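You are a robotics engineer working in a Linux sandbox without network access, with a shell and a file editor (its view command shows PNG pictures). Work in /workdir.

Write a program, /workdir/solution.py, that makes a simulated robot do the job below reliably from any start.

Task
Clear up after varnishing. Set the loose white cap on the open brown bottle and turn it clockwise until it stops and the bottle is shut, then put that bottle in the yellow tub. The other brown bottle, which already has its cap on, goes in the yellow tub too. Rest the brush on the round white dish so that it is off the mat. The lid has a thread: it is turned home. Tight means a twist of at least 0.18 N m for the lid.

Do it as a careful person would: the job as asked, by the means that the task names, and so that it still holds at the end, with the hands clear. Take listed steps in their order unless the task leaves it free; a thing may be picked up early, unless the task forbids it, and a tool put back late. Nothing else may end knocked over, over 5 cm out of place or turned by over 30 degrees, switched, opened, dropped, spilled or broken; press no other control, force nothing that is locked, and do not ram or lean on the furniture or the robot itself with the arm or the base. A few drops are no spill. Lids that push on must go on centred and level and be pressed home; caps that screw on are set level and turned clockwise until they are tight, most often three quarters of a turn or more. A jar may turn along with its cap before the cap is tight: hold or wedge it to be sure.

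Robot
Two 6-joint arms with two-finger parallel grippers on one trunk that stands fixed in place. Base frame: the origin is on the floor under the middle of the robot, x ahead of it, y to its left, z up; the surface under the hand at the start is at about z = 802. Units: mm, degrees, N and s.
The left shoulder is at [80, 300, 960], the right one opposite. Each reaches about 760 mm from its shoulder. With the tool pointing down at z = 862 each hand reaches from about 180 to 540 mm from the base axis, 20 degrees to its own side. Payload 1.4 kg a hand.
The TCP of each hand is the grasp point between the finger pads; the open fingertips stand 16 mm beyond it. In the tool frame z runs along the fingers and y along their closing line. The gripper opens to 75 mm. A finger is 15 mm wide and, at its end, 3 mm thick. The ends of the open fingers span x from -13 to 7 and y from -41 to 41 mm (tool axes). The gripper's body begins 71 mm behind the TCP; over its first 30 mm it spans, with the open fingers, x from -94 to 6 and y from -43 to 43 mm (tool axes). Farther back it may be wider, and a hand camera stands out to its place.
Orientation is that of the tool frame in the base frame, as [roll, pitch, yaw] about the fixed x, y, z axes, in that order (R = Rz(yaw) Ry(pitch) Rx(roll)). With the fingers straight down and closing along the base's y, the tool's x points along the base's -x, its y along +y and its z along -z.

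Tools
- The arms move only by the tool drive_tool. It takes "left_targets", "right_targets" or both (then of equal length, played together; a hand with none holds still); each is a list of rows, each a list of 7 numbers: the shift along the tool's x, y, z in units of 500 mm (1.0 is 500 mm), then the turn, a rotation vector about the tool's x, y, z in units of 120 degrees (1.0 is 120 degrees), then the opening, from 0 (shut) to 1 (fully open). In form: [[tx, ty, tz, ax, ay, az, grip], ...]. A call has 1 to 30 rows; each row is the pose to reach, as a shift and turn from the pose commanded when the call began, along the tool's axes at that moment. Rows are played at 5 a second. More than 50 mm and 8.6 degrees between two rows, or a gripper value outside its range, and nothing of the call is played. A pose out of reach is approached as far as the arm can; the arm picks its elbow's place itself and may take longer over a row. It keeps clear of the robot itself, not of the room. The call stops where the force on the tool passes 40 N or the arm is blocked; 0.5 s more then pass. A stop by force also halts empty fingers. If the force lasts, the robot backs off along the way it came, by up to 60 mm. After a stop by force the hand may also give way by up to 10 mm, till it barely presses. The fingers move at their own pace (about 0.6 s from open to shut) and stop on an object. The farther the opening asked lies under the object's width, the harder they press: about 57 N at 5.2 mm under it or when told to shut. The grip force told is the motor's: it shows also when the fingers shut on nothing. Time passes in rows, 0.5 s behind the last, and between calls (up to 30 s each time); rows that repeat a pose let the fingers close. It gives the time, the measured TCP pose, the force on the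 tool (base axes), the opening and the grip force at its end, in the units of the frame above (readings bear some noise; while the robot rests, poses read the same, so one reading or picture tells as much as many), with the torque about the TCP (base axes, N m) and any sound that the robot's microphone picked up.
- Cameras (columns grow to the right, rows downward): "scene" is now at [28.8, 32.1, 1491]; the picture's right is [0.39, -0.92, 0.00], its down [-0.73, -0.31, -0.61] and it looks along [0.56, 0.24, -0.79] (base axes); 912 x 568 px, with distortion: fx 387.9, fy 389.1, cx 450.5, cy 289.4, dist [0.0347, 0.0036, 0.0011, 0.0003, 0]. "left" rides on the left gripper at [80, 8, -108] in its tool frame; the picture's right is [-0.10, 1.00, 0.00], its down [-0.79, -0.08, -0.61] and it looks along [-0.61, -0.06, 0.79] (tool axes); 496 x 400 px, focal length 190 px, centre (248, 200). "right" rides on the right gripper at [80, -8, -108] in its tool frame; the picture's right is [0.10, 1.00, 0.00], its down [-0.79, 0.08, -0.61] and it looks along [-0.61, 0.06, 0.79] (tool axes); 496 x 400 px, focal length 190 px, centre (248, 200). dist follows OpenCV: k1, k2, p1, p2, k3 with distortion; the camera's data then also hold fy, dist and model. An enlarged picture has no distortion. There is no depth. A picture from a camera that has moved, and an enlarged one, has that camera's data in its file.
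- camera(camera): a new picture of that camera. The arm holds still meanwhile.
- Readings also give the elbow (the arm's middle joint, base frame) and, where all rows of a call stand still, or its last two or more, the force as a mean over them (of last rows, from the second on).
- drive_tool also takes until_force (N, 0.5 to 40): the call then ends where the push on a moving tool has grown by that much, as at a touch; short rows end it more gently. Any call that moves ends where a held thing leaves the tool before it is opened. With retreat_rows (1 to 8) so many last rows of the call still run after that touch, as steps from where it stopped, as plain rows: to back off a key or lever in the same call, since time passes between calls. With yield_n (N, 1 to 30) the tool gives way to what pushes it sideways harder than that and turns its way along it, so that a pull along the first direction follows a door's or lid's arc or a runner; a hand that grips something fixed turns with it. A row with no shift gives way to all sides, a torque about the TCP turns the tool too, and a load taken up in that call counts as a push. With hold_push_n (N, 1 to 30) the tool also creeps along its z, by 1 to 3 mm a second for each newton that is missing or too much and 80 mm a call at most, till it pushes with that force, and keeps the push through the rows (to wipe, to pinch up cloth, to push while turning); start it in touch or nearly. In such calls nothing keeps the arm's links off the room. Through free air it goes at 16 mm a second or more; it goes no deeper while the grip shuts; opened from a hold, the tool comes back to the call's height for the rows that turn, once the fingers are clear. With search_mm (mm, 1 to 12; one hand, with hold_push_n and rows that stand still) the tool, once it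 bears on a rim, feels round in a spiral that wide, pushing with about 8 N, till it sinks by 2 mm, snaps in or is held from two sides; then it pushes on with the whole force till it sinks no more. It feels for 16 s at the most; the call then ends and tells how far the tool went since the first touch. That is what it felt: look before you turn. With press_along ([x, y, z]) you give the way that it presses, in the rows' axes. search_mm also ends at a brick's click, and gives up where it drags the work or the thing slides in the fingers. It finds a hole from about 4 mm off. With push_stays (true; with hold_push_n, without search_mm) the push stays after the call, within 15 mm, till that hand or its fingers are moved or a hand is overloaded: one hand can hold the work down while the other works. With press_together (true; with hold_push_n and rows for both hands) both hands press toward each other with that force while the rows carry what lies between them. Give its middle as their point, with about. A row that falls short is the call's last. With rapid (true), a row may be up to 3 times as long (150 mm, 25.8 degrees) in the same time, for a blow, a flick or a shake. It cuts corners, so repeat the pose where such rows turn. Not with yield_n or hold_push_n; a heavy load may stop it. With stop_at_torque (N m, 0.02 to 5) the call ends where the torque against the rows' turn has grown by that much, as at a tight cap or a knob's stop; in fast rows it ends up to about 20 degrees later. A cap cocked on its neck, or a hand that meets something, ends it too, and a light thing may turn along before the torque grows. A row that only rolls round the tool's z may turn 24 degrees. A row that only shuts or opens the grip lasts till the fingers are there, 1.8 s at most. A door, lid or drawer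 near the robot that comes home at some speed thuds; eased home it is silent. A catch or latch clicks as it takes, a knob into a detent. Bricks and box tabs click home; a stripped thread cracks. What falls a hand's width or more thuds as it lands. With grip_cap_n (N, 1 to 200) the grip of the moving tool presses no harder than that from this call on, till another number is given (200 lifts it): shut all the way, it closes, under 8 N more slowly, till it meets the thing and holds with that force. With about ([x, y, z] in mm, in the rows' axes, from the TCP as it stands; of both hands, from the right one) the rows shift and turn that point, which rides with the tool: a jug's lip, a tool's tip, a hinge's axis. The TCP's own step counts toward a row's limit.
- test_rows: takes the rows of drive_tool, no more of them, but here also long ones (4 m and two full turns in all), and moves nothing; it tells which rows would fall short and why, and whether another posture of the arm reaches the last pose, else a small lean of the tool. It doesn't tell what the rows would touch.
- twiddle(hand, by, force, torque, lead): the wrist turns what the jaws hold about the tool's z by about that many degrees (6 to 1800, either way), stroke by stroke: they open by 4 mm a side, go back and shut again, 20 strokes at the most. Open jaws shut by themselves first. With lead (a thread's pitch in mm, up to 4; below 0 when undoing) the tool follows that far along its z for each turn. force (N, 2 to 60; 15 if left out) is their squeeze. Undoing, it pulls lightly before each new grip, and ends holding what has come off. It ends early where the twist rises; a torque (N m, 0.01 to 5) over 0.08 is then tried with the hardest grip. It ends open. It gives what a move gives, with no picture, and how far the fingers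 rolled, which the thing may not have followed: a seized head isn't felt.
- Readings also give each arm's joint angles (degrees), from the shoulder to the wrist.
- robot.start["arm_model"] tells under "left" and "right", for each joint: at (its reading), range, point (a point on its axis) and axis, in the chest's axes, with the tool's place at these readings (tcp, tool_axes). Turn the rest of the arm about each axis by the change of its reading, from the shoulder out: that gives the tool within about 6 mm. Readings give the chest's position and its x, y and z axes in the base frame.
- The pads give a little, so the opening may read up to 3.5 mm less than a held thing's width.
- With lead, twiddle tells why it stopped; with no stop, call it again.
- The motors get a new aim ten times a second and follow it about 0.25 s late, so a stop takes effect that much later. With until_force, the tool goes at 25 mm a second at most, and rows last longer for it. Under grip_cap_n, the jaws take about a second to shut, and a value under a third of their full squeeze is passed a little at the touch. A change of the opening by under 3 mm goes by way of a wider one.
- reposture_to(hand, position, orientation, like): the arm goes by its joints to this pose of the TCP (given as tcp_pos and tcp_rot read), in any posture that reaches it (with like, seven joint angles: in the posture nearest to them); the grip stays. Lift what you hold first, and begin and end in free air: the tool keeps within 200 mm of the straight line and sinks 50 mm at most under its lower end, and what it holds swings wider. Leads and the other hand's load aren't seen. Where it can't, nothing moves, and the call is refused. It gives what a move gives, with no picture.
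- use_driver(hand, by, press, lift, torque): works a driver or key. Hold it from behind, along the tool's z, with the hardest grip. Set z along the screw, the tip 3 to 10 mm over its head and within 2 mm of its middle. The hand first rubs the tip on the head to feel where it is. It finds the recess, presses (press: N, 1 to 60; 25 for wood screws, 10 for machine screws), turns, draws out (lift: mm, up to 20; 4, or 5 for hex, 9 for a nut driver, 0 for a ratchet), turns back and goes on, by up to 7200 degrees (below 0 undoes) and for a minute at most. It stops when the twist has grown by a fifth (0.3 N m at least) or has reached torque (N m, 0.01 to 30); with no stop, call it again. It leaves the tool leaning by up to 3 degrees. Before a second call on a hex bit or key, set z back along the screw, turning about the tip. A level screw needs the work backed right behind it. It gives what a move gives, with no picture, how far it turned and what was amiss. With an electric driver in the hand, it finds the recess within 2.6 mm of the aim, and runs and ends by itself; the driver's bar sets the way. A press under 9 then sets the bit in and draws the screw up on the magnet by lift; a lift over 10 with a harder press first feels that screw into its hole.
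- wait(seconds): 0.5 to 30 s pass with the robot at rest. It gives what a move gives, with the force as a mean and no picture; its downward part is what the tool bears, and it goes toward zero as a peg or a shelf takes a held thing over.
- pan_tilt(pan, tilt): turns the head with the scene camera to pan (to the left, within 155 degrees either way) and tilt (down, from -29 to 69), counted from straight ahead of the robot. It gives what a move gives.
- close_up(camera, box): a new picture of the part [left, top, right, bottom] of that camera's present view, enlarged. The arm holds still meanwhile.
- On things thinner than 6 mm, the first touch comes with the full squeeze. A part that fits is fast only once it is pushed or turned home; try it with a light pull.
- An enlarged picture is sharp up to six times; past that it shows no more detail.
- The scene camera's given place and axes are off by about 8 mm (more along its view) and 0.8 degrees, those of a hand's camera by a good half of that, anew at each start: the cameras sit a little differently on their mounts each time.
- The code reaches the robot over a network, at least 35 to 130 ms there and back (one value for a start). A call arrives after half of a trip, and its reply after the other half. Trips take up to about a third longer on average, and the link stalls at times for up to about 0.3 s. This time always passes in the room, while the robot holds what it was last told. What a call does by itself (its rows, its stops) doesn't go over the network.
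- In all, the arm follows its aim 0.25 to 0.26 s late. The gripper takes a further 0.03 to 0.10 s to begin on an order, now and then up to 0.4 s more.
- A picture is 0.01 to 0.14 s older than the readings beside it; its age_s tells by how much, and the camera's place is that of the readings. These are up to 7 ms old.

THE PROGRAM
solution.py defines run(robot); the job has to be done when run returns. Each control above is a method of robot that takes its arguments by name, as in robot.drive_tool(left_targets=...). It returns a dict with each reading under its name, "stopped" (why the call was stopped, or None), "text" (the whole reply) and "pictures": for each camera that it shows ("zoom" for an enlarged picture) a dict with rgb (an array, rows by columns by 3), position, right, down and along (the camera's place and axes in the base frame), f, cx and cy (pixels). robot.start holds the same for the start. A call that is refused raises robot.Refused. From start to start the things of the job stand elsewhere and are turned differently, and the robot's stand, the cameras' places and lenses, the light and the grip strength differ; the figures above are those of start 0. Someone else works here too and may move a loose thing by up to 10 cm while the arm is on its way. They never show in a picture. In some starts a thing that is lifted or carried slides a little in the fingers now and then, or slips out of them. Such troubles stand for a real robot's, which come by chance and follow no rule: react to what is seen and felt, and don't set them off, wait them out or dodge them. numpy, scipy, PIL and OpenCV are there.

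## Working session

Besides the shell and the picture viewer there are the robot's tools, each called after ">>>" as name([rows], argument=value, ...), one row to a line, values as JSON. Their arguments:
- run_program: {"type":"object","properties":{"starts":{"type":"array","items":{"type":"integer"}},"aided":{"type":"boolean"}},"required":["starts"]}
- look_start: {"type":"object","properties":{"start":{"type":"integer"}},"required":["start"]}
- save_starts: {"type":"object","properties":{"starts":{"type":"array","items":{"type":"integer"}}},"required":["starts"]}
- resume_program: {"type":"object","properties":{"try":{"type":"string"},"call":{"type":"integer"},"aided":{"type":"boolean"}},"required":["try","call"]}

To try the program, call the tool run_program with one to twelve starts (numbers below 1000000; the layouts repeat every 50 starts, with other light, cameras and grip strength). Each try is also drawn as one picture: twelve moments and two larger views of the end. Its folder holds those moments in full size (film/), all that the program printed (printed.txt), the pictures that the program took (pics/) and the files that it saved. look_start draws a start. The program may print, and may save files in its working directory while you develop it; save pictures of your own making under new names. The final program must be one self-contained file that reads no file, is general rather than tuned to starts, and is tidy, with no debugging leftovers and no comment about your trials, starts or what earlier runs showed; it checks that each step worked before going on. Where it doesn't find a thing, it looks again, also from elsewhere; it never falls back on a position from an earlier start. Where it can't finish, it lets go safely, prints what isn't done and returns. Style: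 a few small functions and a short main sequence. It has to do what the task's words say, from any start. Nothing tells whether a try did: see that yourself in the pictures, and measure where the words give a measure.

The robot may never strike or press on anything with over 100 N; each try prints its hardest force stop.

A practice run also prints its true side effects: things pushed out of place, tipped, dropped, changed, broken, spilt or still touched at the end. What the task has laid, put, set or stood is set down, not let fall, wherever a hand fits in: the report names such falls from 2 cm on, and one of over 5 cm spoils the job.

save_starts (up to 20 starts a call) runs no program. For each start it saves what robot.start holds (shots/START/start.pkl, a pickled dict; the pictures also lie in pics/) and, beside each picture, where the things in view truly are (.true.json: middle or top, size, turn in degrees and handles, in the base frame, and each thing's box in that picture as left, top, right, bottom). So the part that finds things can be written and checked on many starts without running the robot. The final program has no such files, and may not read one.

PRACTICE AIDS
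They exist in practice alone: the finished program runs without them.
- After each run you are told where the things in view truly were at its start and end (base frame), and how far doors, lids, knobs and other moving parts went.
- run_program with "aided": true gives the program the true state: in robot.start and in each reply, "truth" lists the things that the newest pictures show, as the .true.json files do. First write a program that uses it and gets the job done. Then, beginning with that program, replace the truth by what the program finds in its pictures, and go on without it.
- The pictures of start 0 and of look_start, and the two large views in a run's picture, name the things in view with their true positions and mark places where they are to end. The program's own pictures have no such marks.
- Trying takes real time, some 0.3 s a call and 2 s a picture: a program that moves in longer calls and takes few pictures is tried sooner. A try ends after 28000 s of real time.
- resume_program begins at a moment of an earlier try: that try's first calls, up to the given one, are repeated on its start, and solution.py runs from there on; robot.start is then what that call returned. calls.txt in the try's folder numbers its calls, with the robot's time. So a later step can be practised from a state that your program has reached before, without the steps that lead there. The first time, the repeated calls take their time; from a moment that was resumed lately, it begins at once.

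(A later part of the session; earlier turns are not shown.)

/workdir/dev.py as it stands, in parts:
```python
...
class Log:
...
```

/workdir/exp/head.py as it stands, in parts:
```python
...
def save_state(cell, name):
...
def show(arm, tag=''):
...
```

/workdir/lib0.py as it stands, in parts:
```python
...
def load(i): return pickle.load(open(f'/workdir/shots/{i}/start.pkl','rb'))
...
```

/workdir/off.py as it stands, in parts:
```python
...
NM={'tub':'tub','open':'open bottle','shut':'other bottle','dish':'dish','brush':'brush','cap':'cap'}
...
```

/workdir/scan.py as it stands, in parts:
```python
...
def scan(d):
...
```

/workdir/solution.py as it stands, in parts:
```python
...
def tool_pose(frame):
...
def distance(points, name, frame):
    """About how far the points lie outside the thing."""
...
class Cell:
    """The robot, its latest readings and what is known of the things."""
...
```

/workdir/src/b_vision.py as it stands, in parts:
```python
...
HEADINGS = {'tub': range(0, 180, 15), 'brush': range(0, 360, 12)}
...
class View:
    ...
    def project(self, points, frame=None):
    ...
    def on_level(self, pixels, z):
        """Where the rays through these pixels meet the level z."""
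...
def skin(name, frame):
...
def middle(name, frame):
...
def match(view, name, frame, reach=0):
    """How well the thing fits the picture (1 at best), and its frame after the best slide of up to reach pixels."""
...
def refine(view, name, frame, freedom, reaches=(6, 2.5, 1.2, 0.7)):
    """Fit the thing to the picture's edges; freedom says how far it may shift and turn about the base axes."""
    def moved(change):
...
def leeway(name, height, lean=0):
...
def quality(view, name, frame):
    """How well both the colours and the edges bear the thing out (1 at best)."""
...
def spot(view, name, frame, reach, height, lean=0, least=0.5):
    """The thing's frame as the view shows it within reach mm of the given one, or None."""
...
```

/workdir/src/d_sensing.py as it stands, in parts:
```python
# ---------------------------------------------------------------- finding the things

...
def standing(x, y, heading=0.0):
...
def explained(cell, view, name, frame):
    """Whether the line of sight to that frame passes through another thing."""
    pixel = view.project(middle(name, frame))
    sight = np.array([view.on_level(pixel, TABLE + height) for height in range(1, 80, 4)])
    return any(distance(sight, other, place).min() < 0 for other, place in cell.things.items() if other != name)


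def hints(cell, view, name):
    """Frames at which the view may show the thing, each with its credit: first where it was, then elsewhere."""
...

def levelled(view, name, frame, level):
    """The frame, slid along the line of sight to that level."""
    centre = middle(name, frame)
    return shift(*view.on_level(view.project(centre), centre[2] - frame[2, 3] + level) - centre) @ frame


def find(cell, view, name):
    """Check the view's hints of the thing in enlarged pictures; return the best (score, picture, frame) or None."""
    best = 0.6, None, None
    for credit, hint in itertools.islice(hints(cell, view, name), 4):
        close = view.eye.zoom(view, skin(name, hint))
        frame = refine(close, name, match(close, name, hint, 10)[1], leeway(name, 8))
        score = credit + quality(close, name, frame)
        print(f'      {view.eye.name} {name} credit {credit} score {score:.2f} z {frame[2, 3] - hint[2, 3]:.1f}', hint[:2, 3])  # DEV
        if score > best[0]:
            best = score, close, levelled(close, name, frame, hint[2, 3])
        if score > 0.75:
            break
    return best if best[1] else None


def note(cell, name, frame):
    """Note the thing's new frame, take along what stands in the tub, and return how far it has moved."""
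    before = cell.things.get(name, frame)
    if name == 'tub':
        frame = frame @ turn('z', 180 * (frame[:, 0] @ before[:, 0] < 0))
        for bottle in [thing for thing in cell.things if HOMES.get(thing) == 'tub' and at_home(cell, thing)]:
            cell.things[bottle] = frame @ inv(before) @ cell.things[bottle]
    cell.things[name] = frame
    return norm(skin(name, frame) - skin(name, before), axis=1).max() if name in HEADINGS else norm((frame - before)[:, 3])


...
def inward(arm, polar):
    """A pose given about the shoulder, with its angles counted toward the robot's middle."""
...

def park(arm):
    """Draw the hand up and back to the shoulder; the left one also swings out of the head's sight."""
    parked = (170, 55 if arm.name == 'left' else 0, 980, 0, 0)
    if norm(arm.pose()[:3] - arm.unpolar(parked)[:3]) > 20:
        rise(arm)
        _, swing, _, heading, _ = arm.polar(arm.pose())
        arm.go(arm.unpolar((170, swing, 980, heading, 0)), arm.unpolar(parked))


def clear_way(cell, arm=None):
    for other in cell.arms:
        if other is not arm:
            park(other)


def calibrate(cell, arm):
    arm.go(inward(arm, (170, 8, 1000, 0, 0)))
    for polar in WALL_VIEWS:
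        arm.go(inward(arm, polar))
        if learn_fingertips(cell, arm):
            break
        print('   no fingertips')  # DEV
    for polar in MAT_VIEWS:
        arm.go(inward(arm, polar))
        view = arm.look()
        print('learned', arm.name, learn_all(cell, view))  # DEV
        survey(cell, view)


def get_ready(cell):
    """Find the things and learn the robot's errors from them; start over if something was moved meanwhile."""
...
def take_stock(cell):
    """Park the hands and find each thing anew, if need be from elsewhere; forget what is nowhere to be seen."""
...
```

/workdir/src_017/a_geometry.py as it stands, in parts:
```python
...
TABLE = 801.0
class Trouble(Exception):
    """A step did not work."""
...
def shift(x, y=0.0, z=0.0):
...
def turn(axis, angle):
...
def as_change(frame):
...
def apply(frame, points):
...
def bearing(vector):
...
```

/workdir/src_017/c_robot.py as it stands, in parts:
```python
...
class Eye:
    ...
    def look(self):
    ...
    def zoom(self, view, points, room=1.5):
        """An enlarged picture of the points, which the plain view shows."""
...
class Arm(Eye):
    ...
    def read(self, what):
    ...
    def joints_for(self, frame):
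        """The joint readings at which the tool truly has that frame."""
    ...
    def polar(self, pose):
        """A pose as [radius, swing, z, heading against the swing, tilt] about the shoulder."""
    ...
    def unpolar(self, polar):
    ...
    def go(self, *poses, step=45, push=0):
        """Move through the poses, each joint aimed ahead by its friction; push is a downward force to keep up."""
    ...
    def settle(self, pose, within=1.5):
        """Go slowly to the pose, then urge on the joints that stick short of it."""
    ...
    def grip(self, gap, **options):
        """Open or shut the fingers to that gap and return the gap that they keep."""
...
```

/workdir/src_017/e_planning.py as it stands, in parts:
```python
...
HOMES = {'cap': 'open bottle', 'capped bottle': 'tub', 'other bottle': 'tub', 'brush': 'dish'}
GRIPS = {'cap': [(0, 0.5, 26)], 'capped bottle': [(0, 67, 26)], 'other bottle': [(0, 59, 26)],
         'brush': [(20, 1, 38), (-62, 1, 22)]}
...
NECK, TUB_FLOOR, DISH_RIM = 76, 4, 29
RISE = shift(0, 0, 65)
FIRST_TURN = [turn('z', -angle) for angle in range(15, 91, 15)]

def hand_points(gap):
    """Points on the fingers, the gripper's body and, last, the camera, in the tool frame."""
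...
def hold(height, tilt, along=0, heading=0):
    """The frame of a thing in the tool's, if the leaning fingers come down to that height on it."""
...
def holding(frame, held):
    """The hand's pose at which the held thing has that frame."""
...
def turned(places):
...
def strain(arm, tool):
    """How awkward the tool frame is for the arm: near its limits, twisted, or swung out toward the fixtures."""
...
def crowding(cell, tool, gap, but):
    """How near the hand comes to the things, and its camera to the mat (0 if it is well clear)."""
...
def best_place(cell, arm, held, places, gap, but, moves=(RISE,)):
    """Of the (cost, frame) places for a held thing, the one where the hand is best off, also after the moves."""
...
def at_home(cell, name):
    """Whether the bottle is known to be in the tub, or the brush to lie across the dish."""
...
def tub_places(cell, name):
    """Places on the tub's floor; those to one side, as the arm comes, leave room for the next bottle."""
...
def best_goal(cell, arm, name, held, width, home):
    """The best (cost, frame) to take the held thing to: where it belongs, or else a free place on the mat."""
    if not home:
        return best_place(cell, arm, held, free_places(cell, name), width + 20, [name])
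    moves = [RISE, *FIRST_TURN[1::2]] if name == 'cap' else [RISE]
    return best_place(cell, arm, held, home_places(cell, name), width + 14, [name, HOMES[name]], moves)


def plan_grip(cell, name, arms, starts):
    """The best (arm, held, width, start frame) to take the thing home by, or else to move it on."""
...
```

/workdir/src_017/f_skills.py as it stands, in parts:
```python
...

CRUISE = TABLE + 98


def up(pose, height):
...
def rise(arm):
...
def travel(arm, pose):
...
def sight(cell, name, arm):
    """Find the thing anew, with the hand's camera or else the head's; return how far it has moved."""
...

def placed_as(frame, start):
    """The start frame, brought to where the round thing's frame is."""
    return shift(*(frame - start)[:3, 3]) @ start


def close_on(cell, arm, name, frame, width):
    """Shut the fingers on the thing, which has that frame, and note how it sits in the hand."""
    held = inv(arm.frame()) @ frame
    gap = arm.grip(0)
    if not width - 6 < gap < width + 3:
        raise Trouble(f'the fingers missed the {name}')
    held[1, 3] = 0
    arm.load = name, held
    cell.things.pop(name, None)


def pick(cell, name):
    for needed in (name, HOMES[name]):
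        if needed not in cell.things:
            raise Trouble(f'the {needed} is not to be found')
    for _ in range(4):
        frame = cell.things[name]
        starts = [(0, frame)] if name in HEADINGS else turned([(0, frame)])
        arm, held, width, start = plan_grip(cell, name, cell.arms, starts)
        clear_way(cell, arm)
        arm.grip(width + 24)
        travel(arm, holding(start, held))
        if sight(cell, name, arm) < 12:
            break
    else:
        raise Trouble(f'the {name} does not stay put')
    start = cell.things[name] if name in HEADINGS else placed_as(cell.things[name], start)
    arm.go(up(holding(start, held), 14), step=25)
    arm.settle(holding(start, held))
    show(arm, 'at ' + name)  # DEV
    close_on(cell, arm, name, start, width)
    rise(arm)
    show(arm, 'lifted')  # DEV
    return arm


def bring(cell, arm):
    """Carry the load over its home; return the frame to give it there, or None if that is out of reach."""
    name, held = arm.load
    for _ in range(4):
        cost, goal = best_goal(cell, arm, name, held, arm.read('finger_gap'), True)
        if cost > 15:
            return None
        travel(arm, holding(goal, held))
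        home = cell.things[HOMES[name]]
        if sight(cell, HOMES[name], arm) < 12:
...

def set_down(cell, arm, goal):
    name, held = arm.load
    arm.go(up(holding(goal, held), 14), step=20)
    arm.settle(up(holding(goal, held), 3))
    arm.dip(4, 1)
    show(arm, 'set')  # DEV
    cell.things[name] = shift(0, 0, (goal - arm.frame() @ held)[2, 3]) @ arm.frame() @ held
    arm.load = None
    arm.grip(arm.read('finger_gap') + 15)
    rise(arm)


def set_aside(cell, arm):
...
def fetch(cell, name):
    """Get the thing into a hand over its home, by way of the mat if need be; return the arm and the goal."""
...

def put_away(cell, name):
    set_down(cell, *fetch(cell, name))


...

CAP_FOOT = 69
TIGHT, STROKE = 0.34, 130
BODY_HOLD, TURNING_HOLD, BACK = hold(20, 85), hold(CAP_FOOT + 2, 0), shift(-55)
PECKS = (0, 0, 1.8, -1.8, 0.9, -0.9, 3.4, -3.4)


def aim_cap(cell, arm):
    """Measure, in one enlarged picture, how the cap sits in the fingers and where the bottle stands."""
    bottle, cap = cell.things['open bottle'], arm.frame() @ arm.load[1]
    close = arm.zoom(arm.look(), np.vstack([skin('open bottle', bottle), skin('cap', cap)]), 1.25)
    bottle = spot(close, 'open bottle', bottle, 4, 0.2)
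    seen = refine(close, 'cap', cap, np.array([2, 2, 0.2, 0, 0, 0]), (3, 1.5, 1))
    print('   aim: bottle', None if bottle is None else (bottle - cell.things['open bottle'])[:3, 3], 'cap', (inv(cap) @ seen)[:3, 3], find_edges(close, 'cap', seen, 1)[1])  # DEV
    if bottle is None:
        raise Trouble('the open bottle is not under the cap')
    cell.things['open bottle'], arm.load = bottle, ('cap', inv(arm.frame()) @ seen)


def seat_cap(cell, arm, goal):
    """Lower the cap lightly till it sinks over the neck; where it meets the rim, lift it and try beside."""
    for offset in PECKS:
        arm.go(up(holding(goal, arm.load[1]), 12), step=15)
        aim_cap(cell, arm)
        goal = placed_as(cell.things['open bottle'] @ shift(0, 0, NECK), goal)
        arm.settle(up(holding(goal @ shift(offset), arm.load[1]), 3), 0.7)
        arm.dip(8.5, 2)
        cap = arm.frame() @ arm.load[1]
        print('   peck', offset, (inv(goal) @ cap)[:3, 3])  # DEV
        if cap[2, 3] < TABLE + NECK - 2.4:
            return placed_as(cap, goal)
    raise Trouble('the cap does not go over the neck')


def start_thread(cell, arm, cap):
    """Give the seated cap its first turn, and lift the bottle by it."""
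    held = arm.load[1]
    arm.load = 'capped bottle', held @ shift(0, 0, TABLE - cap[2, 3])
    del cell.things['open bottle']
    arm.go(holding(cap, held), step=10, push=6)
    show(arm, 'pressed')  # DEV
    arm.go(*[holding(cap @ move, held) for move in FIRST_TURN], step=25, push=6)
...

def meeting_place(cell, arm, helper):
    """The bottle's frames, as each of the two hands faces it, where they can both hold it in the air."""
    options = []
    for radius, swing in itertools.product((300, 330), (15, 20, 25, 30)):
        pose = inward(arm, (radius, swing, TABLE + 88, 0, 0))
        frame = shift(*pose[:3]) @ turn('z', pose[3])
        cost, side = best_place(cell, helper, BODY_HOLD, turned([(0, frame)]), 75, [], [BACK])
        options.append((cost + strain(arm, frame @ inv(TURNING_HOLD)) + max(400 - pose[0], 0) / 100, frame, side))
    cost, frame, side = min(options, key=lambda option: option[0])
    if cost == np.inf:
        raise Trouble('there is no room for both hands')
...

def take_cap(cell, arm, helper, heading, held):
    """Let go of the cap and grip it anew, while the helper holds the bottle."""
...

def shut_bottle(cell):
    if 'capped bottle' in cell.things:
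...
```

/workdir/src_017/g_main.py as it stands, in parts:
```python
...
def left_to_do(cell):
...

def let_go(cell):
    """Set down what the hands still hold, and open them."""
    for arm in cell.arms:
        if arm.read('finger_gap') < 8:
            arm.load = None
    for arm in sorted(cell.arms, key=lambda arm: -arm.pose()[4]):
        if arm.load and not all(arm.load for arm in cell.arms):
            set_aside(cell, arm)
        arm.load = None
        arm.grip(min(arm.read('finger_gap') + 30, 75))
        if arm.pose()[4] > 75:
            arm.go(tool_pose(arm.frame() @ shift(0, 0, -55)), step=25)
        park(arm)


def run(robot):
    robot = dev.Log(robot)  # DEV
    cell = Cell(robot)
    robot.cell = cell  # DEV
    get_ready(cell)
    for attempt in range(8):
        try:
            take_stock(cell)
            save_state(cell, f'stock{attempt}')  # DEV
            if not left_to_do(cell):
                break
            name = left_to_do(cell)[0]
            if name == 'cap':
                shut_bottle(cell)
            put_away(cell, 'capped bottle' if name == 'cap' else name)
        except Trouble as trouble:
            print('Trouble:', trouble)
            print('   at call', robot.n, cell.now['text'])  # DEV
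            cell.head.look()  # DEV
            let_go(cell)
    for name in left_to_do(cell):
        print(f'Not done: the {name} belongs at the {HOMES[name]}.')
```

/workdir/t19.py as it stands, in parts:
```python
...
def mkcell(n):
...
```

```bash
cd /workdir && cat > ed.py <<'P'
def sub(f,a,b,n=1):
    f='/workdir/src/'+f; s=open(f).read(); assert s.count(a)>=1,(f,a); open(f,'w').write(s.replace(a,b) if n==0 else s.replace(a,b,n))
def between(f,a,b,new):
    f='/workdir/src/'+f; s=open(f).read(); i=s.index(a); j=s.index(b,i+1) if b else len(s); open(f,'w').write(s[:i]+new+s[j:])
P
python3 - <<'P'
from ed import *
f='d_sensing.py'
between(f,'def levelled','def note','''def find(cell, view, name):
    """Check the view's hints of the thing in enlarged pictures; return the best (score, picture, frame) or None."""
    best = 0.6, None, None
    for credit, hint in itertools.islice(hints(cell, view, name), 4):
        close = view.eye.zoom(view, skin(name, hint))
        far = norm((hint - view.frame)[:3, 3]) > 250
        frame = refine(close, name, match(close, name, hint, 10)[1], leeway(name, 8 if far else 3))
        score = credit + quality(close, name, frame)
        print(f'      {view.eye.name} {name} credit {credit} score {score:.2f} z {frame[2, 3] - hint[2, 3]:.1f}', hint[:2, 3])  # DEV
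        if score > best[0]:
            best = score, close, levelled(close, name, frame, hint[2, 3]) if far else frame
        if score > 0.75:
            break
    return best if best[1] else None


''')
sub(f,'def find(cell','''def levelled(view, name, frame, level):
    """The frame, slid along the line of sight to that level."""
    centre = middle(name, frame)
    return shift(*view.on_level(view.project(centre), centre[2] - frame[2, 3] + level) - centre) @ frame


def find(cell''')
between(f,'def park','def clear_way','''def park(arm):
    """Draw the hand up and back to the shoulder; the left one also swings out of the head's sight."""
    parked = (180, 55 if arm.name == 'left' else 0, 1010, 0, 25)
    if norm(arm.pose()[:3] - arm.unpolar(parked)[:3]) > 20:
        rise(arm)
        _, swing, _, heading, _ = arm.polar(arm.pose())
        arm.go(arm.unpolar((180, swing, 1010, heading / 2, 25)), arm.unpolar(parked))


''')
sub(f,"arm.go(inward(arm, (170, 8, 1000, 0, 0)))","arm.go(inward(arm, (180, 8, 1010, 0, 25)))")
f='e_planning.py'
sub(f,"FIRST_TURN = [","LEAN = 20\nFIRST_TURN = [")
sub(f,"moves = [RISE, *FIRST_TURN[1::2]] if","moves = [RISE, turn('y', -LEAN), *FIRST_TURN[1::2]] if")
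f='f_skills.py'
between(f,'def placed_as','def close_on','''def placed_as(frame, start):
    """The start frame, brought to where the round thing's frame is."""
    return shift(*(frame - start)[:3, 3]) @ start


def approach(cell, arm, name, frame, held, hover):
    """Come down to hover mm over the frame, which goes with the thing; return it anew, or None if that was moved."""
    before = cell.things[name]
    travel(arm, holding(frame, held))
    for low in (False, True):
        if low:
            arm.go(up(holding(frame, held), hover), step=25)
        if sight(cell, name, arm) > 12:
            return None
        now = cell.things[name]
        frame, before = (now if name in HEADINGS else placed_as(now, before)) @ inv(before) @ frame, now
    return frame


''')
between(f,'def pick','def set_down','''def pick(cell, name):
    for needed in (name, HOMES[name]):
        if needed not in cell.things:
            raise Trouble(f'the {needed} is not to be found')
    for _ in range(4):
        starts = [(0, cell.things[name])]
        arm, held, width, start = plan_grip(cell, name, cell.arms, starts if name in HEADINGS else turned(starts))
        clear_way(cell, arm)
        arm.grip(width + 24)
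        start = approach(cell, arm, name, start, held, 22)
        if start is not None:
            arm.settle(holding(start, held))
            show(arm, 'at ' + name)  # DEV
            close_on(cell, arm, name, start, width)
            rise(arm)
            show(arm, 'lifted')  # DEV
            return arm
    raise Trouble(f'the {name} does not stay put')


def bring(cell, arm):
    """Carry the load over its home; return the frame to give it there, or None if that is out of reach."""
    name, held = arm.load
    for _ in range(4):
        cost, goal = best_goal(cell, arm, name, held, arm.read('finger_gap'), True)
        if cost > 15:
            return None
        goal = approach(cell, arm, HOMES[name], goal, held, 62 if HOMES[name] == 'tub' else 16)
        if goal is not None:
            return goal
    raise Trouble(f'the {HOMES[name]} does not stay put')


''')
between(f,'CAP_FOOT = 69','def meeting_place','''CAP_FOOT = 69
FIRM, TIGHT, STROKE = 0.3, 0.55, 110
BODY_HOLD, TURNING_HOLD, BACK = hold(17, 85), hold(CAP_FOOT + 1.5, 0), shift(-55)
BESIDE = ((0, 0), (0, 0), (2.5, 0), (-2.5, 0), (0, 1.5), (0, -1.5))


def close_look(arm, *things):
    return arm.zoom(arm.look(), np.vstack([skin(name, frame) for name, frame in things]), 1.3)


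def check_load(arm, close):
    """Measure how the load now sits in the fingers, since it may have slid."""
    name, held = arm.load
    seen = spot(close, name, arm.frame() @ held, 8, 3, lean=4, least=0.3)
    print('   load', name, None if seen is None else (as_change(inv(arm.frame() @ held) @ seen), quality(close, name, seen)))  # DEV
    if seen is not None:
        arm.load = name, inv(arm.frame()) @ seen


def aim_cap(cell, arm):
    """Measure, in one enlarged picture, how the cap sits in the fingers and where the bottle stands."""
    bottle = cell.things['open bottle']
    close = close_look(arm, ('open bottle', bottle), ('cap', arm.frame() @ arm.load[1]))
    check_load(arm, close)
    bottle = spot(close, 'open bottle', bottle, 6, 3)
    if bottle is None:
        raise Trouble('the open bottle is not under the cap')
    print('   aim: bottle', (bottle - cell.things['open bottle'])[:3, 3])  # DEV
    cell.things['open bottle'] = bottle


def hook_cap(arm, rim):
    """Dip the cap's near edge beside the neck, slide it up to the neck, and tip the cap level over it."""
    def pose(lean, along, depth):
        return holding(rim @ shift(along - 11, 0, -depth) @ turn('y', -lean) @ shift(11), arm.load[1])

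    arm.go(pose(LEAN, -5, -8), step=20)
    arm.settle(pose(LEAN, -5, 2.5), 1.2)
    arm.go(pose(LEAN, 3.5, 2.5), step=4)
    arm.go(pose(LEAN / 2, 3.5, 3.5), pose(0, 3, 4.5), step=10)
    arm.go(pose(0, 0.5, 7), step=4, push=1)


def seat_cap(cell, arm, goal):
    """Set the cap on the neck till it has sunk level over it; return the cap's frame."""
    for offset in BESIDE:
        arm.go(up(holding(goal, arm.load[1]), 12), step=15)
        aim_cap(cell, arm)
        goal = placed_as(cell.things['open bottle'] @ shift(0, 0, NECK), goal)
        hook_cap(arm, goal @ shift(*offset))
        cap = arm.frame() @ arm.load[1]
        print('   hook', offset, (inv(goal) @ cap)[:3, 3])  # DEV
        if cap[2, 3] < goal[2, 3] - 3:
            return placed_as(cap, goal)
    raise Trouble('the cap does not go over the neck')


def start_thread(cell, arm, cap):
    """Give the seated cap its first turn, and see that the bottle then comes up with it."""
    held, bottle = arm.load[1], cell.things.pop('open bottle')
    arm.load = 'capped bottle', held @ shift(0, 0, -CAP_FOOT - 1)
    arm.go(holding(cap, held), step=10, push=6)
    show(arm, 'pressed')  # DEV
    arm.go(*[holding(cap @ move, held) for move in FIRST_TURN], step=25, push=6)
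    show(arm, 'turned')  # DEV
    arm.go(arm.pose(), step=10)
    bottle[:2, 3] = (arm.frame() @ held)[:2, 3]
    arm.go(up(arm.pose(), 35), step=15)
    if spot(close_look(arm, ('open bottle', bottle)), 'open bottle', bottle, 6, 3, least=0.65) is not None:
        cell.things['open bottle'], arm.load = bottle, ('cap', held)
        raise Trouble('the cap has not caught the thread')
    show(arm, 'hanging')  # DEV


''')
between(f,'def take_cap','def shut_bottle','''def hold_body(cell, arm, helper, frame, side):
    """Bring the hanging bottle to that frame, and grip its body with the helper."""
    travel(arm, holding(frame, arm.load[1]))
    helper.grip(75)
    travel(helper, holding(side @ BACK, BODY_HOLD))
    helper.go(holding(side @ BACK, BODY_HOLD), step=25)
    check_load(arm, close_look(arm, ('capped bottle', arm.frame() @ arm.load[1])))
    arm.settle(holding(frame, arm.load[1]))
    side = placed_as(arm.frame() @ arm.load[1], side)
    helper.go(holding(side @ shift(-12), BODY_HOLD), step=20)
    helper.settle(holding(side, BODY_HOLD))
    show(helper, 'helper')  # DEV
    close_on(cell, helper, 'capped bottle', side, 40)


def take_cap(cell, arm, helper, heading, held):
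    """Let go of the cap and grip it anew, while the helper holds the bottle."""
    arm.load = None
    arm.grip(44)
    arm.go(up(arm.pose(), 18), step=20)
    bottle = placed_as(helper.frame() @ helper.load[1], turn('z', heading))
    arm.go(up(holding(bottle, held), 18), step=40)
    seen = spot(close_look(arm, ('capped bottle', bottle)), 'capped bottle', bottle, 10, 4, lean=2, least=0.3)
    print('   take', None if seen is None else as_change(inv(bottle) @ seen))  # DEV
    if seen is not None:
        bottle = placed_as(seen @ shift(0, 0, CAP_FOOT), bottle) @ shift(0, 0, -CAP_FOOT)
    arm.settle(holding(bottle, held), 1.0)
    close_on(cell, arm, 'capped bottle', bottle, 26)


def twist(arm):
    """Turn the cap clockwise through one stroke, in smaller steps as it resists; return whether it got tight."""
    held = arm.load[1]
    bottle, angle, torques, tight = arm.frame() @ held, 0, [0.0] * 4, False
    while not tight and angle < STROKE + 12 * (torques[-1] > FIRM):
        angle += np.clip((FIRM + 0.08 - torques[-1]) * 60, 4, 16)
        arm.go(holding(shift(0, 0, -angle / 120) @ bottle @ turn('z', -angle), held), step=60)
        torques.append(abs(arm.read('wrist_torque')[2]))
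        print(f'{angle:.0f}:{torques[-1]:.2f}', end=' ')  # DEV
        tight = min(torques[-4:]) > FIRM or (torques[-1] > TIGHT and torques[-2] > FIRM)
    arm.go(arm.pose())
    return tight


def tighten(cell, arm):
    """Hold the bottle with the other hand and turn the cap till it is tight."""
    helper = cell.arms[1 - cell.arms.index(arm)]
    frame, side = meeting_place(cell, arm, helper)
    hold_body(cell, arm, helper, frame, side)
    save_state(cell, 'both')  # DEV
    heading = bearing(frame[:, 0])
    for _ in range(7):
        take_cap(cell, arm, helper, heading + 40 * arm.sign + STROKE / 2, TURNING_HOLD)
        cell.tight = twist(arm)
        if cell.tight:
            break
    else:
        raise Trouble('the cap does not get tight')
    _, held, _, _ = plan_grip(cell, 'capped bottle', [arm], [(0, frame)])
    take_cap(cell, arm, helper, heading, held)
    helper.load = None
    helper.grip(75)
    helper.go(holding(side @ BACK, BODY_HOLD), step=25)
    park(helper)


''')
sub('g_main.py',"            print('   at call', robot.n, cell.now['text'])  # DEV\n","            print('   at call', robot.n, cell.now['text'])  # DEV\n")
P
cat >> exp/head.py <<'P'
_print, _dbg = print, open('dbg.txt', 'w')


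def print(*a, **k):
    _print(*a, **k, file=_dbg, flush=True)
    if a and str(a[0]).startswith(('Trouble', 'Not done')):
        _print(*[str(x)[:150] for x in a])
P
./build.sh exp/head.py; cat t19.py | head -40
```

```text
1332 solution.py
exec(open('off.py').read())
import json
def mkcell(n):
    st=pickle.load(open(f'shots/{n}/start.pkl','rb')); cell=Cell(Fake(st))
    tr={}
    for c in ('scene','left','right'):
        try: tr.update(dev.names(json.load(open(f'shots/{n}/pics/000_{c}.true.json'))['things']))
        except FileNotFoundError: pass
    for k,v in NM.items():
        if k in tr: cell.things[v]=standing(*tr[k]['centre'][:2],tr[k]['yaw'] if v in HEADINGS else 0)
    cell.tr=tr
    return cell
def plan(cell,name,places,but,moves=(RISE,)):
    out=[]
    f=cell.things[name]
    starts=[(0,g) for g in ([f] if name in HEADINGS else turned([f]))]
    for arm in cell.arms:
        for held,w in holds(name):
            c1,a=best_place(cell,arm,held,starts,w+22,[name])
            if c1==np.inf: continue
            c2,b=best_place(cell,arm,held,places,w+14,[name]+but,moves)
            if c2<np.inf: out.append((c1+c2,c1,c2,arm,w,arm.polar(tool_pose(a@inv(held))),arm.polar(tool_pose(b@inv(held))),arm.joints_for(b@inv(held))[2]))
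    if not out: return 'NONE'
    c,c1,c2,arm,w,a,b,e=min(out,key=lambda o:o[0])
    return f'{arm.name[0]} w{w} t{a[4]:.0f} c{c1:.1f}+{c2:.1f} r{a[0]:.0f}/{b[0]:.0f} h{a[3]:.0f}/{b[3]:.0f} e{e:.0f}'
if __name__=='__main__':
  for n in range(40):
    cell=mkcell(n); T=cell.things
    if len(T)<6: print(n,'missing',set(NM.values())-set(T)); continue
    t=time.time()
    a=plan(cell,'cap',[(0,g) for g in turned([T['open bottle']@shift(0,0,72)])],['open bottle'],(RISE,turn('z',-45),turn('z',-90)))
    del T['cap'],T['open bottle']
    spots=[T['tub']@shift(x,y,5) for x in (-32,32) for y in (-17,0,17)]
    b=plan(cell,'other bottle',[(0,g) for g in turned(spots)],['tub'])
    del T['other bottle']
    c=plan(cell,'brush',[(0,g@shift(-15)) for g in turned([T['dish']@shift(0,0,29)])],['dish'])
    print(n,'|',a,'|',b,'|',c,f'{time.time()-t:.1f}s')
```

```bash
cd /workdir && cat > t35.py <<'P'
exec(open('t19.py').read().split('def plan')[0])
def go(cell,name,arms=None,starts=None):
    out=''
    for k in range(3):
        f=cell.things.get(name)
        st=starts or ([(0,f)] if name in HEADINGS else turned([(0,f)]))
        arm,held,w,start=plan_grip(cell,name,arms or cell.arms,st)
        c0=best_place(cell,arm,held,[(0,start)],w+24,[name])[0]
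        cell.things.pop(name,None); starts=arms=None
        c,goal=best_goal(cell,arm,name,held,w,True)
        a=arm.polar(holding(start,held))
        if c<=15:
            b=arm.polar(holding(goal,held)); cell.things[name]=goal
            return out+f"{arm.name[0]} t{a[4]:.0f} c{c0:.1f}+{c:.1f} r{a[0]:.0f}/{b[0]:.0f} e{arm.joints_for(goal@inv(held))[2]:.0f}",arm
        c,goal=best_goal(cell,arm,name,held,w,False); cell.things[name]=goal
        out+=f"{arm.name[0]}>({goal[0,3]:.0f},{goal[1,3]:.0f}) "
    return out+'FAIL',arm
for n in map(int,sys.argv[1:]) if len(sys.argv)>1 else range(40):
    cell=mkcell(n); T=cell.things
    if len(T)<6: print(n,'missing',set(NM.values())-set(T)); continue
    cell.ground=[f[:2,3] for f in T.values()]; t=time.time(); out=[]
    try:
        s,arm=go(cell,'cap'); out.append(s); del T['cap'],T['open bottle']
        frame,side=meeting_place(cell,arm,cell.arms[1-cell.arms.index(arm)]); out.append(f"meet {frame[0,3]:.0f},{frame[1,3]:.0f} h{bearing(side[:,0]):.0f}")
        out.append(go(cell,'capped bottle',[arm],[(0,frame)])[0]); out.append(go(cell,'other bottle')[0]); out.append(go(cell,'brush')[0])
    except Trouble as e: out.append('TROUBLE '+str(e))
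    print(n,' | '.join(out),f'{time.time()-t:.0f}s',flush=True)
P
python3 t35.py $(seq 0 19) > /tmp/a.txt & python3 t35.py $(seq 20 39) > /tmp/b.txt; wait; cat /tmp/a.txt /tmp/b.txt
```

```text
0 r t44 c0.0+0.8 r554/538 e64 | meet 379,-215 h-75 | r t72 c3.5+2.2 r321/722 e37 | l t50 c1.0+0.5 r350/579 e72 | l t30 c1.8+1.1 r283/487 e72 2s
1 r t44 c0.5+0.7 r611/523 e62 | meet 379,-215 h-75 | r>(510,120) l t72 c0.7+2.3 r477/718 e39 | l t72 c2.0+4.3 r550/730 e31 | l t37 c1.1+0.2 r403/542 e66 5s
2 r t37 c0.0+0.6 r535/436 e90 | meet 379,-215 h-75 | r t72 c3.5+1.4 r321/710 e45 | l t65 c0.7+1.9 r447/686 e48 | l t44 c0.9+0.0 r391/567 e70 3s
3 r t37 c0.1+0.5 r548/457 e83 | meet 379,-215 h-75 | r t65 c2.5+1.9 r321/694 e43 | l t65 c0.1+1.1 r528/680 e51 | l t50 c3.5+1.4 r461/648 e43 3s
4 r t44 c0.0+0.6 r496/516 e64 | meet 379,-215 h-75 | r t50 c0.9+1.4 r323/606 e60 | l t58 c1.0+2.1 r390/596 e65 | l t44 c2.4+0.6 r296/599 e57 3s
5 r t10 c0.0+0.6 r422/316 e95 | meet 379,-215 h-75 | r t44 c0.4+0.5 r324/555 e70 | l t37 c0.2+0.5 r393/512 e75 | l t30 c1.0+0.1 r312/508 e69 4s
6 r t37 c0.1+0.6 r515/491 e68 | meet 379,-215 h-75 | r t58 c1.6+0.6 r322/629 e63 | l t58 c0.0+0.6 r523/631 e63 | l t30 c0.1+0.1 r402/513 e67 3s
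7 r t30 c0.0+0.8 r513/468 e70 | meet 379,-215 h-75 | r t58 c1.6+1.4 r322/652 e52 | l t65 c0.5+1.7 r467/657 e59 | l t44 c3.7+3.3 r310/640 e34 2s
8 r t30 c0.1+0.4 r498/457 e72 | meet 379,-215 h-75 | r t58 c1.6+2.1 r322/644 e57 | r t65 c0.0+2.9 r534/670 e52 | l t37 c3.0+1.0 r343/570 e56 2s
9 r t30 c0.2+0.5 r537/411 e88 | meet 379,-215 h-75 | r t58 c1.6+0.8 r322/640 e59 | r t65 c0.3+0.7 r496/655 e61 | l t37 c0.4+0.3 r395/560 e61 3s
10 r t20 c0.8+0.4 r477/395 e82 | meet 379,-215 h-75 | r t50 c0.9+0.7 r323/596 e64 | l t58 c0.5+0.6 r439/603 e73 | l t44 c1.7+0.1 r352/586 e62 3s
11 r t37 c0.5+1.3 r571/395 e95 | meet 379,-215 h-75 | r t65 c2.5+1.5 r321/680 e51 | l t65 c0.1+1.6 r520/691 e45 | l t44 c0.3+0.1 r428/560 e71 3s
12 r t37 c0.0+0.4 r518/485 e72 | meet 379,-215 h-75 | r t58 c1.6+0.9 r322/633 e59 | l t65 c0.3+0.8 r494/626 e68 | l t30 c0.7+0.1 r343/521 e64 3s
13 r t44 c0.0+0.6 r586/445 e90 | meet 379,-215 h-75 | r>(450,0) l t65 c0.4+0.5 r485/638 e69 | l t58 c0.1+1.2 r498/654 e51 | l t44 c3.0+1.3 r388/582 e62 4s
14 r t30 c0.2+0.6 r520/416 e88 | meet 379,-215 h-75 | r t65 c2.5+2.1 r321/687 e46 | l t65 c0.3+2.5 r492/702 e37 | l t44 c0.6+0.7 r409/585 e62 2s
15 r t44 c0.0+1.0 r578/422 e100 | meet 379,-215 h-75 | r t72 c3.5+3.1 r321/728 e32 | l t65 c0.1+4.2 r522/708 e34 | l t37 c0.2+0.2 r411/551 e65 2s
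16 r t37 c0.2+0.5 r539/465 e81 | meet 379,-215 h-75 | r t50 c0.9+1.2 r323/623 e53 | l t44 c0.8+0.5 r356/562 e68 | l t30 c2.3+0.4 r334/442 e84 3s
17 r t20 c0.6+0.7 r504/360 e94 | meet 379,-215 h-75 | r t65 c2.5+1.5 r321/679 e51 | r t72 c2.4+4.8 r494/708 e38 | l t44 c1.2+0.3 r407/594 e58 3s
18 r t37 c0.0+0.5 r508/474 e72 | meet 379,-215 h-75 | r t50 c0.9+1.3 r323/619 e54 | l t58 c1.1+0.7 r378/609 e70 | l t20 c0.1+0.7 r362/463 e70 3s
19 r t37 c0.0+0.5 r540/452 e80 | meet 379,-215 h-75 | r t72 c3.5+2.8 r321/725 e35 | l t65 c0.6+2.3 r456/699 e40 | l t44 c1.8+0.7 r336/608 e53 3s
20 r t30 c0.7+2.5 r521/425 e89 | meet 379,-215 h-75 | r t58 c1.6+0.8 r322/639 e59 | r t65 c0.9+0.7 r429/657 e61 | l t37 c0.1+0.0 r487/509 e80 2s
21 r t10 c0.1+0.4 r441/358 e84 | meet 379,-215 h-75 | r t50 c0.9+0.6 r323/595 e64 | l t58 c0.8+0.5 r407/611 e71 | l t44 c1.2+0.5 r345/596 e58 3s
22 r t20 c0.0+0.5 r471/410 e78 | meet 379,-215 h-75 | r t58 c1.6+0.7 r322/626 e64 | r t65 c0.7+1.3 r447/658 e53 | l t44 c1.3+0.1 r354/584 e63 2s
23 r t20 c0.1+0.8 r477/337 e98 | meet 379,-215 h-75 | r t50 c0.9+0.7 r323/588 e67 | r t58 c0.4+0.7 r448/613 e68 | l t37 c1.1+0.1 r323/547 e66 2s
24 missing {'cap'}
25 r t30 c0.1+0.5 r526/404 e91 | meet 379,-215 h-75 | r t65 c2.5+1.9 r321/690 e45 | r t65 c0.3+2.6 r488/699 e39 | l t37 c0.9+0.2 r497/461 e94 2s
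26 r t30 c1.1+1.0 r526/456 e77 | meet 379,-215 h-75 | r t50 c0.9+1.0 r323/605 e60 | r t65 c1.0+1.3 r419/637 e62 | r t44 c0.9+0.0 r490/549 e76 2s
27 r t20 c0.1+0.7 r487/345 e96 | meet 379,-215 h-75 | r t50 c0.9+0.6 r323/597 e64 | r t58 c0.1+0.6 r504/609 e72 | l t44 c1.9+0.2 r316/592 e60 2s
28 r t20 c0.2+0.6 r468/368 e91 | meet 379,-215 h-75 | r t50 c0.9+1.2 r323/620 e54 | r t58 c0.7+0.5 r420/620 e68 | l t44 c1.0+0.2 r438/592 e60 2s
29 r t44 c0.0+0.5 r568/491 e80 | meet 379,-215 h-75 | r t65 c2.5+2.9 r321/691 e45 | l t58 c0.7+4.8 r412/653 e53 | l t44 c2.3+0.7 r437/584 e63 2s
30 r t20 c0.4+0.7 r468/356 e94 | meet 379,-215 h-75 | r t37 c0.1+1.2 r325/511 e75 | l t58 c0.0+1.3 r507/629 e63 | l t44 c0.9+0.0 r406/554 e74 3s
31 r t44 c0.9+0.9 r603/453 e94 | meet 379,-215 h-75 | r t65 c2.5+1.6 r321/674 e53 | l t58 c0.0+1.1 r513/614 e70 | l t37 c1.6+0.1 r398/544 e67 2s
32 l t44 c0.3+0.5 r604/466 e88 | meet 379,215 h75 | l t44 c0.4+0.7 r324/568 e65 | r t65 c0.0+1.0 r563/666 e58 | l t30 c0.1+0.9 r413/507 e68 2s
33 r t20 c0.0+0.7 r474/343 e95 | meet 379,-215 h-75 | r t72 c3.5+1.0 r321/694 e52 | l t58 c0.6+0.6 r433/613 e70 | l t10 c0.5+0.4 r324/415 e71 2s
34 r t10 c0.0+1.0 r424/274 e105 | meet 379,-215 h-60 | r t50 c0.9+0.7 r323/603 e62 | r t58 c0.7+0.5 r420/615 e69 | l t37 c0.2+0.1 r414/553 e64 2s
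35 r t30 c0.7+0.7 r353/389 e90 | meet 379,-215 h-75 | r t44 c0.4+0.5 r324/547 e73 | l t44 c0.8+0.6 r347/566 e66 | l t20 c1.0+0.1 r279/466 e68 2s
36 r t30 c1.6+0.8 r520/402 e92 | meet 379,-215 h-75 | r t44 c0.4+0.7 r324/563 e67 | r t44 c0.1+0.7 r436/573 e64 | l t37 c0.5+0.0 r388/531 e72 2s
37 r t10 c0.0+0.7 r413/304 e98 | meet 379,-215 h-75 | r t44 c0.4+0.7 r324/573 e63 | l t44 c0.9+0.5 r344/561 e69 | l t20 c2.2+0.1 r230/471 e67 3s
38 r t10 c0.5+0.4 r422/374 e79 | meet 379,-215 h-60 | r t30 c0.0+0.7 r326/466 e79 | r t37 c0.1+0.8 r408/496 e77 | l t10 c0.2+0.0 r297/417 e71 3s
39 r t44 c1.4+1.2 r585/522 e75 | meet 379,-215 h-75 | r t72 c3.5+3.3 r321/716 e40 | r>(540,-180) r>(540,-180) r>(540,-180) FAIL | l t37 c0.1+0.1 r436/550 e65 11s
```

```bash
cd /workdir && cat > t36.py <<'P'
exec(open('t35.py').read().split('for n in map')[0])
cell=mkcell(39); T=cell.things; cell.ground=[f[:2,3] for f in T.values()]
s,arm=go(cell,'cap'); del T['cap'],T['open bottle']
frame,side=meeting_place(cell,arm,cell.arms[1]); print(go(cell,'capped bottle',[arm],[(0,frame)])[0], apply(inv(T['tub']),T['capped bottle'][:3,3]))
T.pop('other bottle')
for c,f in tub_places(cell,'other bottle'):
    out=f"{apply(inv(T['tub']),f[:3,3])} c{c:.1f} r{norm(f[:2,3]-arm.base[:2,3]):.0f}"
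    for tilt in (65,72,78):
        held=hold(59,tilt)
        best=min((max(strain(arm,g@m@inv(held)) for m in (np.eye(4),RISE)),max(crowding(cell,g@m@inv(held),40,['tub']) for m in (np.eye(4),RISE))) for _,g in turned([(0,f)]))
        out+=f" | t{tilt} {best[0]:.1f} {best[1]:.1f}"
    print(out)
for tilt in (65,72,78):
    held=hold(59,tilt); P=apply(standing(0,0)@inv(held),hand_points(40)); print(tilt,P[-24:,2].min()-TABLE, P[:,2].min()-TABLE)
P
python3 t36.py
```

```text
r t72 c3.5+3.3 r321/716 e40 [-32. -15.   4.]
[-0. 15.  4.] c3.6 r769 | t65 inf 0.1 | t72 inf 0.8 | t78 inf inf
[ 16. -15.   4.] c1.9 r764 | t65 inf 0.0 | t72 inf 0.8 | t78 4.7 inf
[16. 15.  4.] c2.1 r782 | t65 inf 0.0 | t72 inf 0.8 | t78 inf inf
[ 32. -15.   4.] c0.7 r777 | t65 inf 0.0 | t72 inf 0.8 | t78 inf inf
[32. 15.  4.] c1.9 r794 | t65 inf 0.0 | t72 inf 0.8 | t78 inf inf
[ 0. 23.  4.] c3.3 r774 | t65 inf 0.0 | t72 inf 0.8 | t78 inf inf
[ 19. -23.   4.] c2.4 r762 | t65 inf 0.0 | t72 inf 0.8 | t78 3.8 inf
[19. 23.  4.] c3.4 r789 | t65 inf 0.0 | t72 inf 0.8 | t78 inf inf
[ 38. -23.   4.] c1.7 r777 | t65 inf 0.0 | t72 inf 0.8 | t78 inf inf
[38. 23.  4.] c3.5 r804 | t65 inf 0.0 | t72 inf 0.8 | t78 inf inf
65 27.815479209177624 27.815479209177624
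72 10.677469655372875 10.677469655372875
78 -3.448306530081709 -3.448306530081709
```

```bash
cd /workdir && python3 - <<'P'
from ed import *
f='f_skills.py'
between(f,'def put_away','# ------------------------------------------------','''def draw_tub_in(cell, arm, goal):
    """Where the tub stands too far off for a second bottle, draw it in a little with the first; return the new goal."""
    away = (cell.things['tub'] - arm.base)[:2, 3]
    pull = min(norm(away) - TUB_REACH, 35)
    if pull < 5 or any(at_home(cell, name) for name in BOTTLES):
        return goal
    back = -away / norm(away)
    arm.go(up(holding(goal, arm.load[1]), 14), step=20)
    goal = shift(*back * (pull + 10)) @ goal
    arm.go(up(holding(goal, arm.load[1]), 14), step=8)
    cell.things['tub'] = shift(*back * pull) @ cell.things['tub']
    return goal


def put_away(cell, name):
    arm, goal = fetch(cell, name)
    set_down(cell, arm, draw_tub_in(cell, arm, goal) if name in BOTTLES else goal)


''')
sub(f,"CRUISE = TABLE + 98\n","CRUISE, TUB_REACH = TABLE + 98, 728\n")
sub('e_planning.py',"GRIPS = {","BOTTLES = 'capped bottle', 'other bottle'\nGRIPS = {")
sub('d_sensing.py',"for bottle in [thing for thing in cell.things if HOMES.get(thing) == 'tub' and at_home(cell, thing)]:","for bottle in [thing for thing in BOTTLES if at_home(cell, thing)]:")
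sub('d_sensing.py',"""    return any(distance(sight, other, place).min() < 0 for other, place in cell.things.items() if other != name)""",
"""    others = [other for other in cell.things if other != name and (other != 'tub' or name not in BOTTLES)]
    return any(distance(sight, other, cell.things[other]).min() < 0 for other in others)""")
between(f,'def tighten','def shut_bottle','''def hand_back(cell, arm, helper, frame):
    """Give the bottle to the hand that is to carry it on, and draw the helper away."""
    if arm.load is None or arm.pose()[4] < 5:
        take_cap(cell, arm, helper, bearing(frame[:, 0]), plan_grip(cell, 'capped bottle', [arm], [(0, frame)])[1])
    helper.load = None
    helper.grip(75)
    helper.go(tool_pose(helper.frame() @ shift(0, 0, -55)), step=25)
    park(helper)


def tighten(cell, arm):
    """Hold the bottle with the other hand and turn the cap till it is tight."""
    helper = cell.arms[1 - cell.arms.index(arm)]
    frame, side = meeting_place(cell, arm, helper)
    hold_body(cell, arm, helper, frame, side)
    save_state(cell, 'both')  # DEV
    for _ in range(8):
        try:
            if not cell.tight:
                take_cap(cell, arm, helper, bearing(frame[:, 0]) + 40 * arm.sign + STROKE / 2, TURNING_HOLD)
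                cell.tight = twist(arm)
            if cell.tight:
                return hand_back(cell, arm, helper, frame)
        except Trouble as trouble:
            print('Trouble:', trouble)
            print('   at call', cell.robot.n, cell.now['text'])  # DEV
            if helper.read('finger_gap') < 30:
                raise
    hand_back(cell, arm, helper, frame)
    raise Trouble('the cap does not get tight')


''')
between('g_main.py','def let_go',None,'''def let_go(cell):
    """Set down what the hands still hold, and open them."""
    for arm in cell.arms:
        if arm.read('finger_gap') < 8:
            arm.load = None
    for arm in sorted(cell.arms, key=lambda arm: -arm.pose()[4]):
        if arm.load and not all(arm.load for arm in cell.arms):
            set_aside(cell, arm)
        arm.load = None
        arm.grip(min(arm.read('finger_gap') + 30, 75))
        if arm.pose()[4] > 75:
            arm.go(tool_pose(arm.frame() @ shift(0, 0, -55)), step=25)
        park(arm)


def run(robot):
    robot = dev.Log(robot)  # DEV
    cell = Cell(robot)
    robot.cell = cell  # DEV
    get_ready(cell)
    for attempt in range(8):
        try:
            take_stock(cell)
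            save_state(cell, f'stock{attempt}')  # DEV
            if not left_to_do(cell):
                break
            name = left_to_do(cell)[0]
            if name == 'cap':
                shut_bottle(cell)
            put_away(cell, 'capped bottle' if name == 'cap' else name)
        except Trouble as trouble:
            print('Trouble:', trouble)
            print('   at call', robot.n, cell.now['text'])  # DEV
            cell.head.look()  # DEV
            let_go(cell)
    for name in left_to_do(cell):
        print(f'Not done: the {name} belongs at the {HOMES[name]}.')
''')
P
./build.sh exp/head.py; python3 -m pyflakes solution.py 2>/dev/null | head
```

```text
1359 solution.py
```

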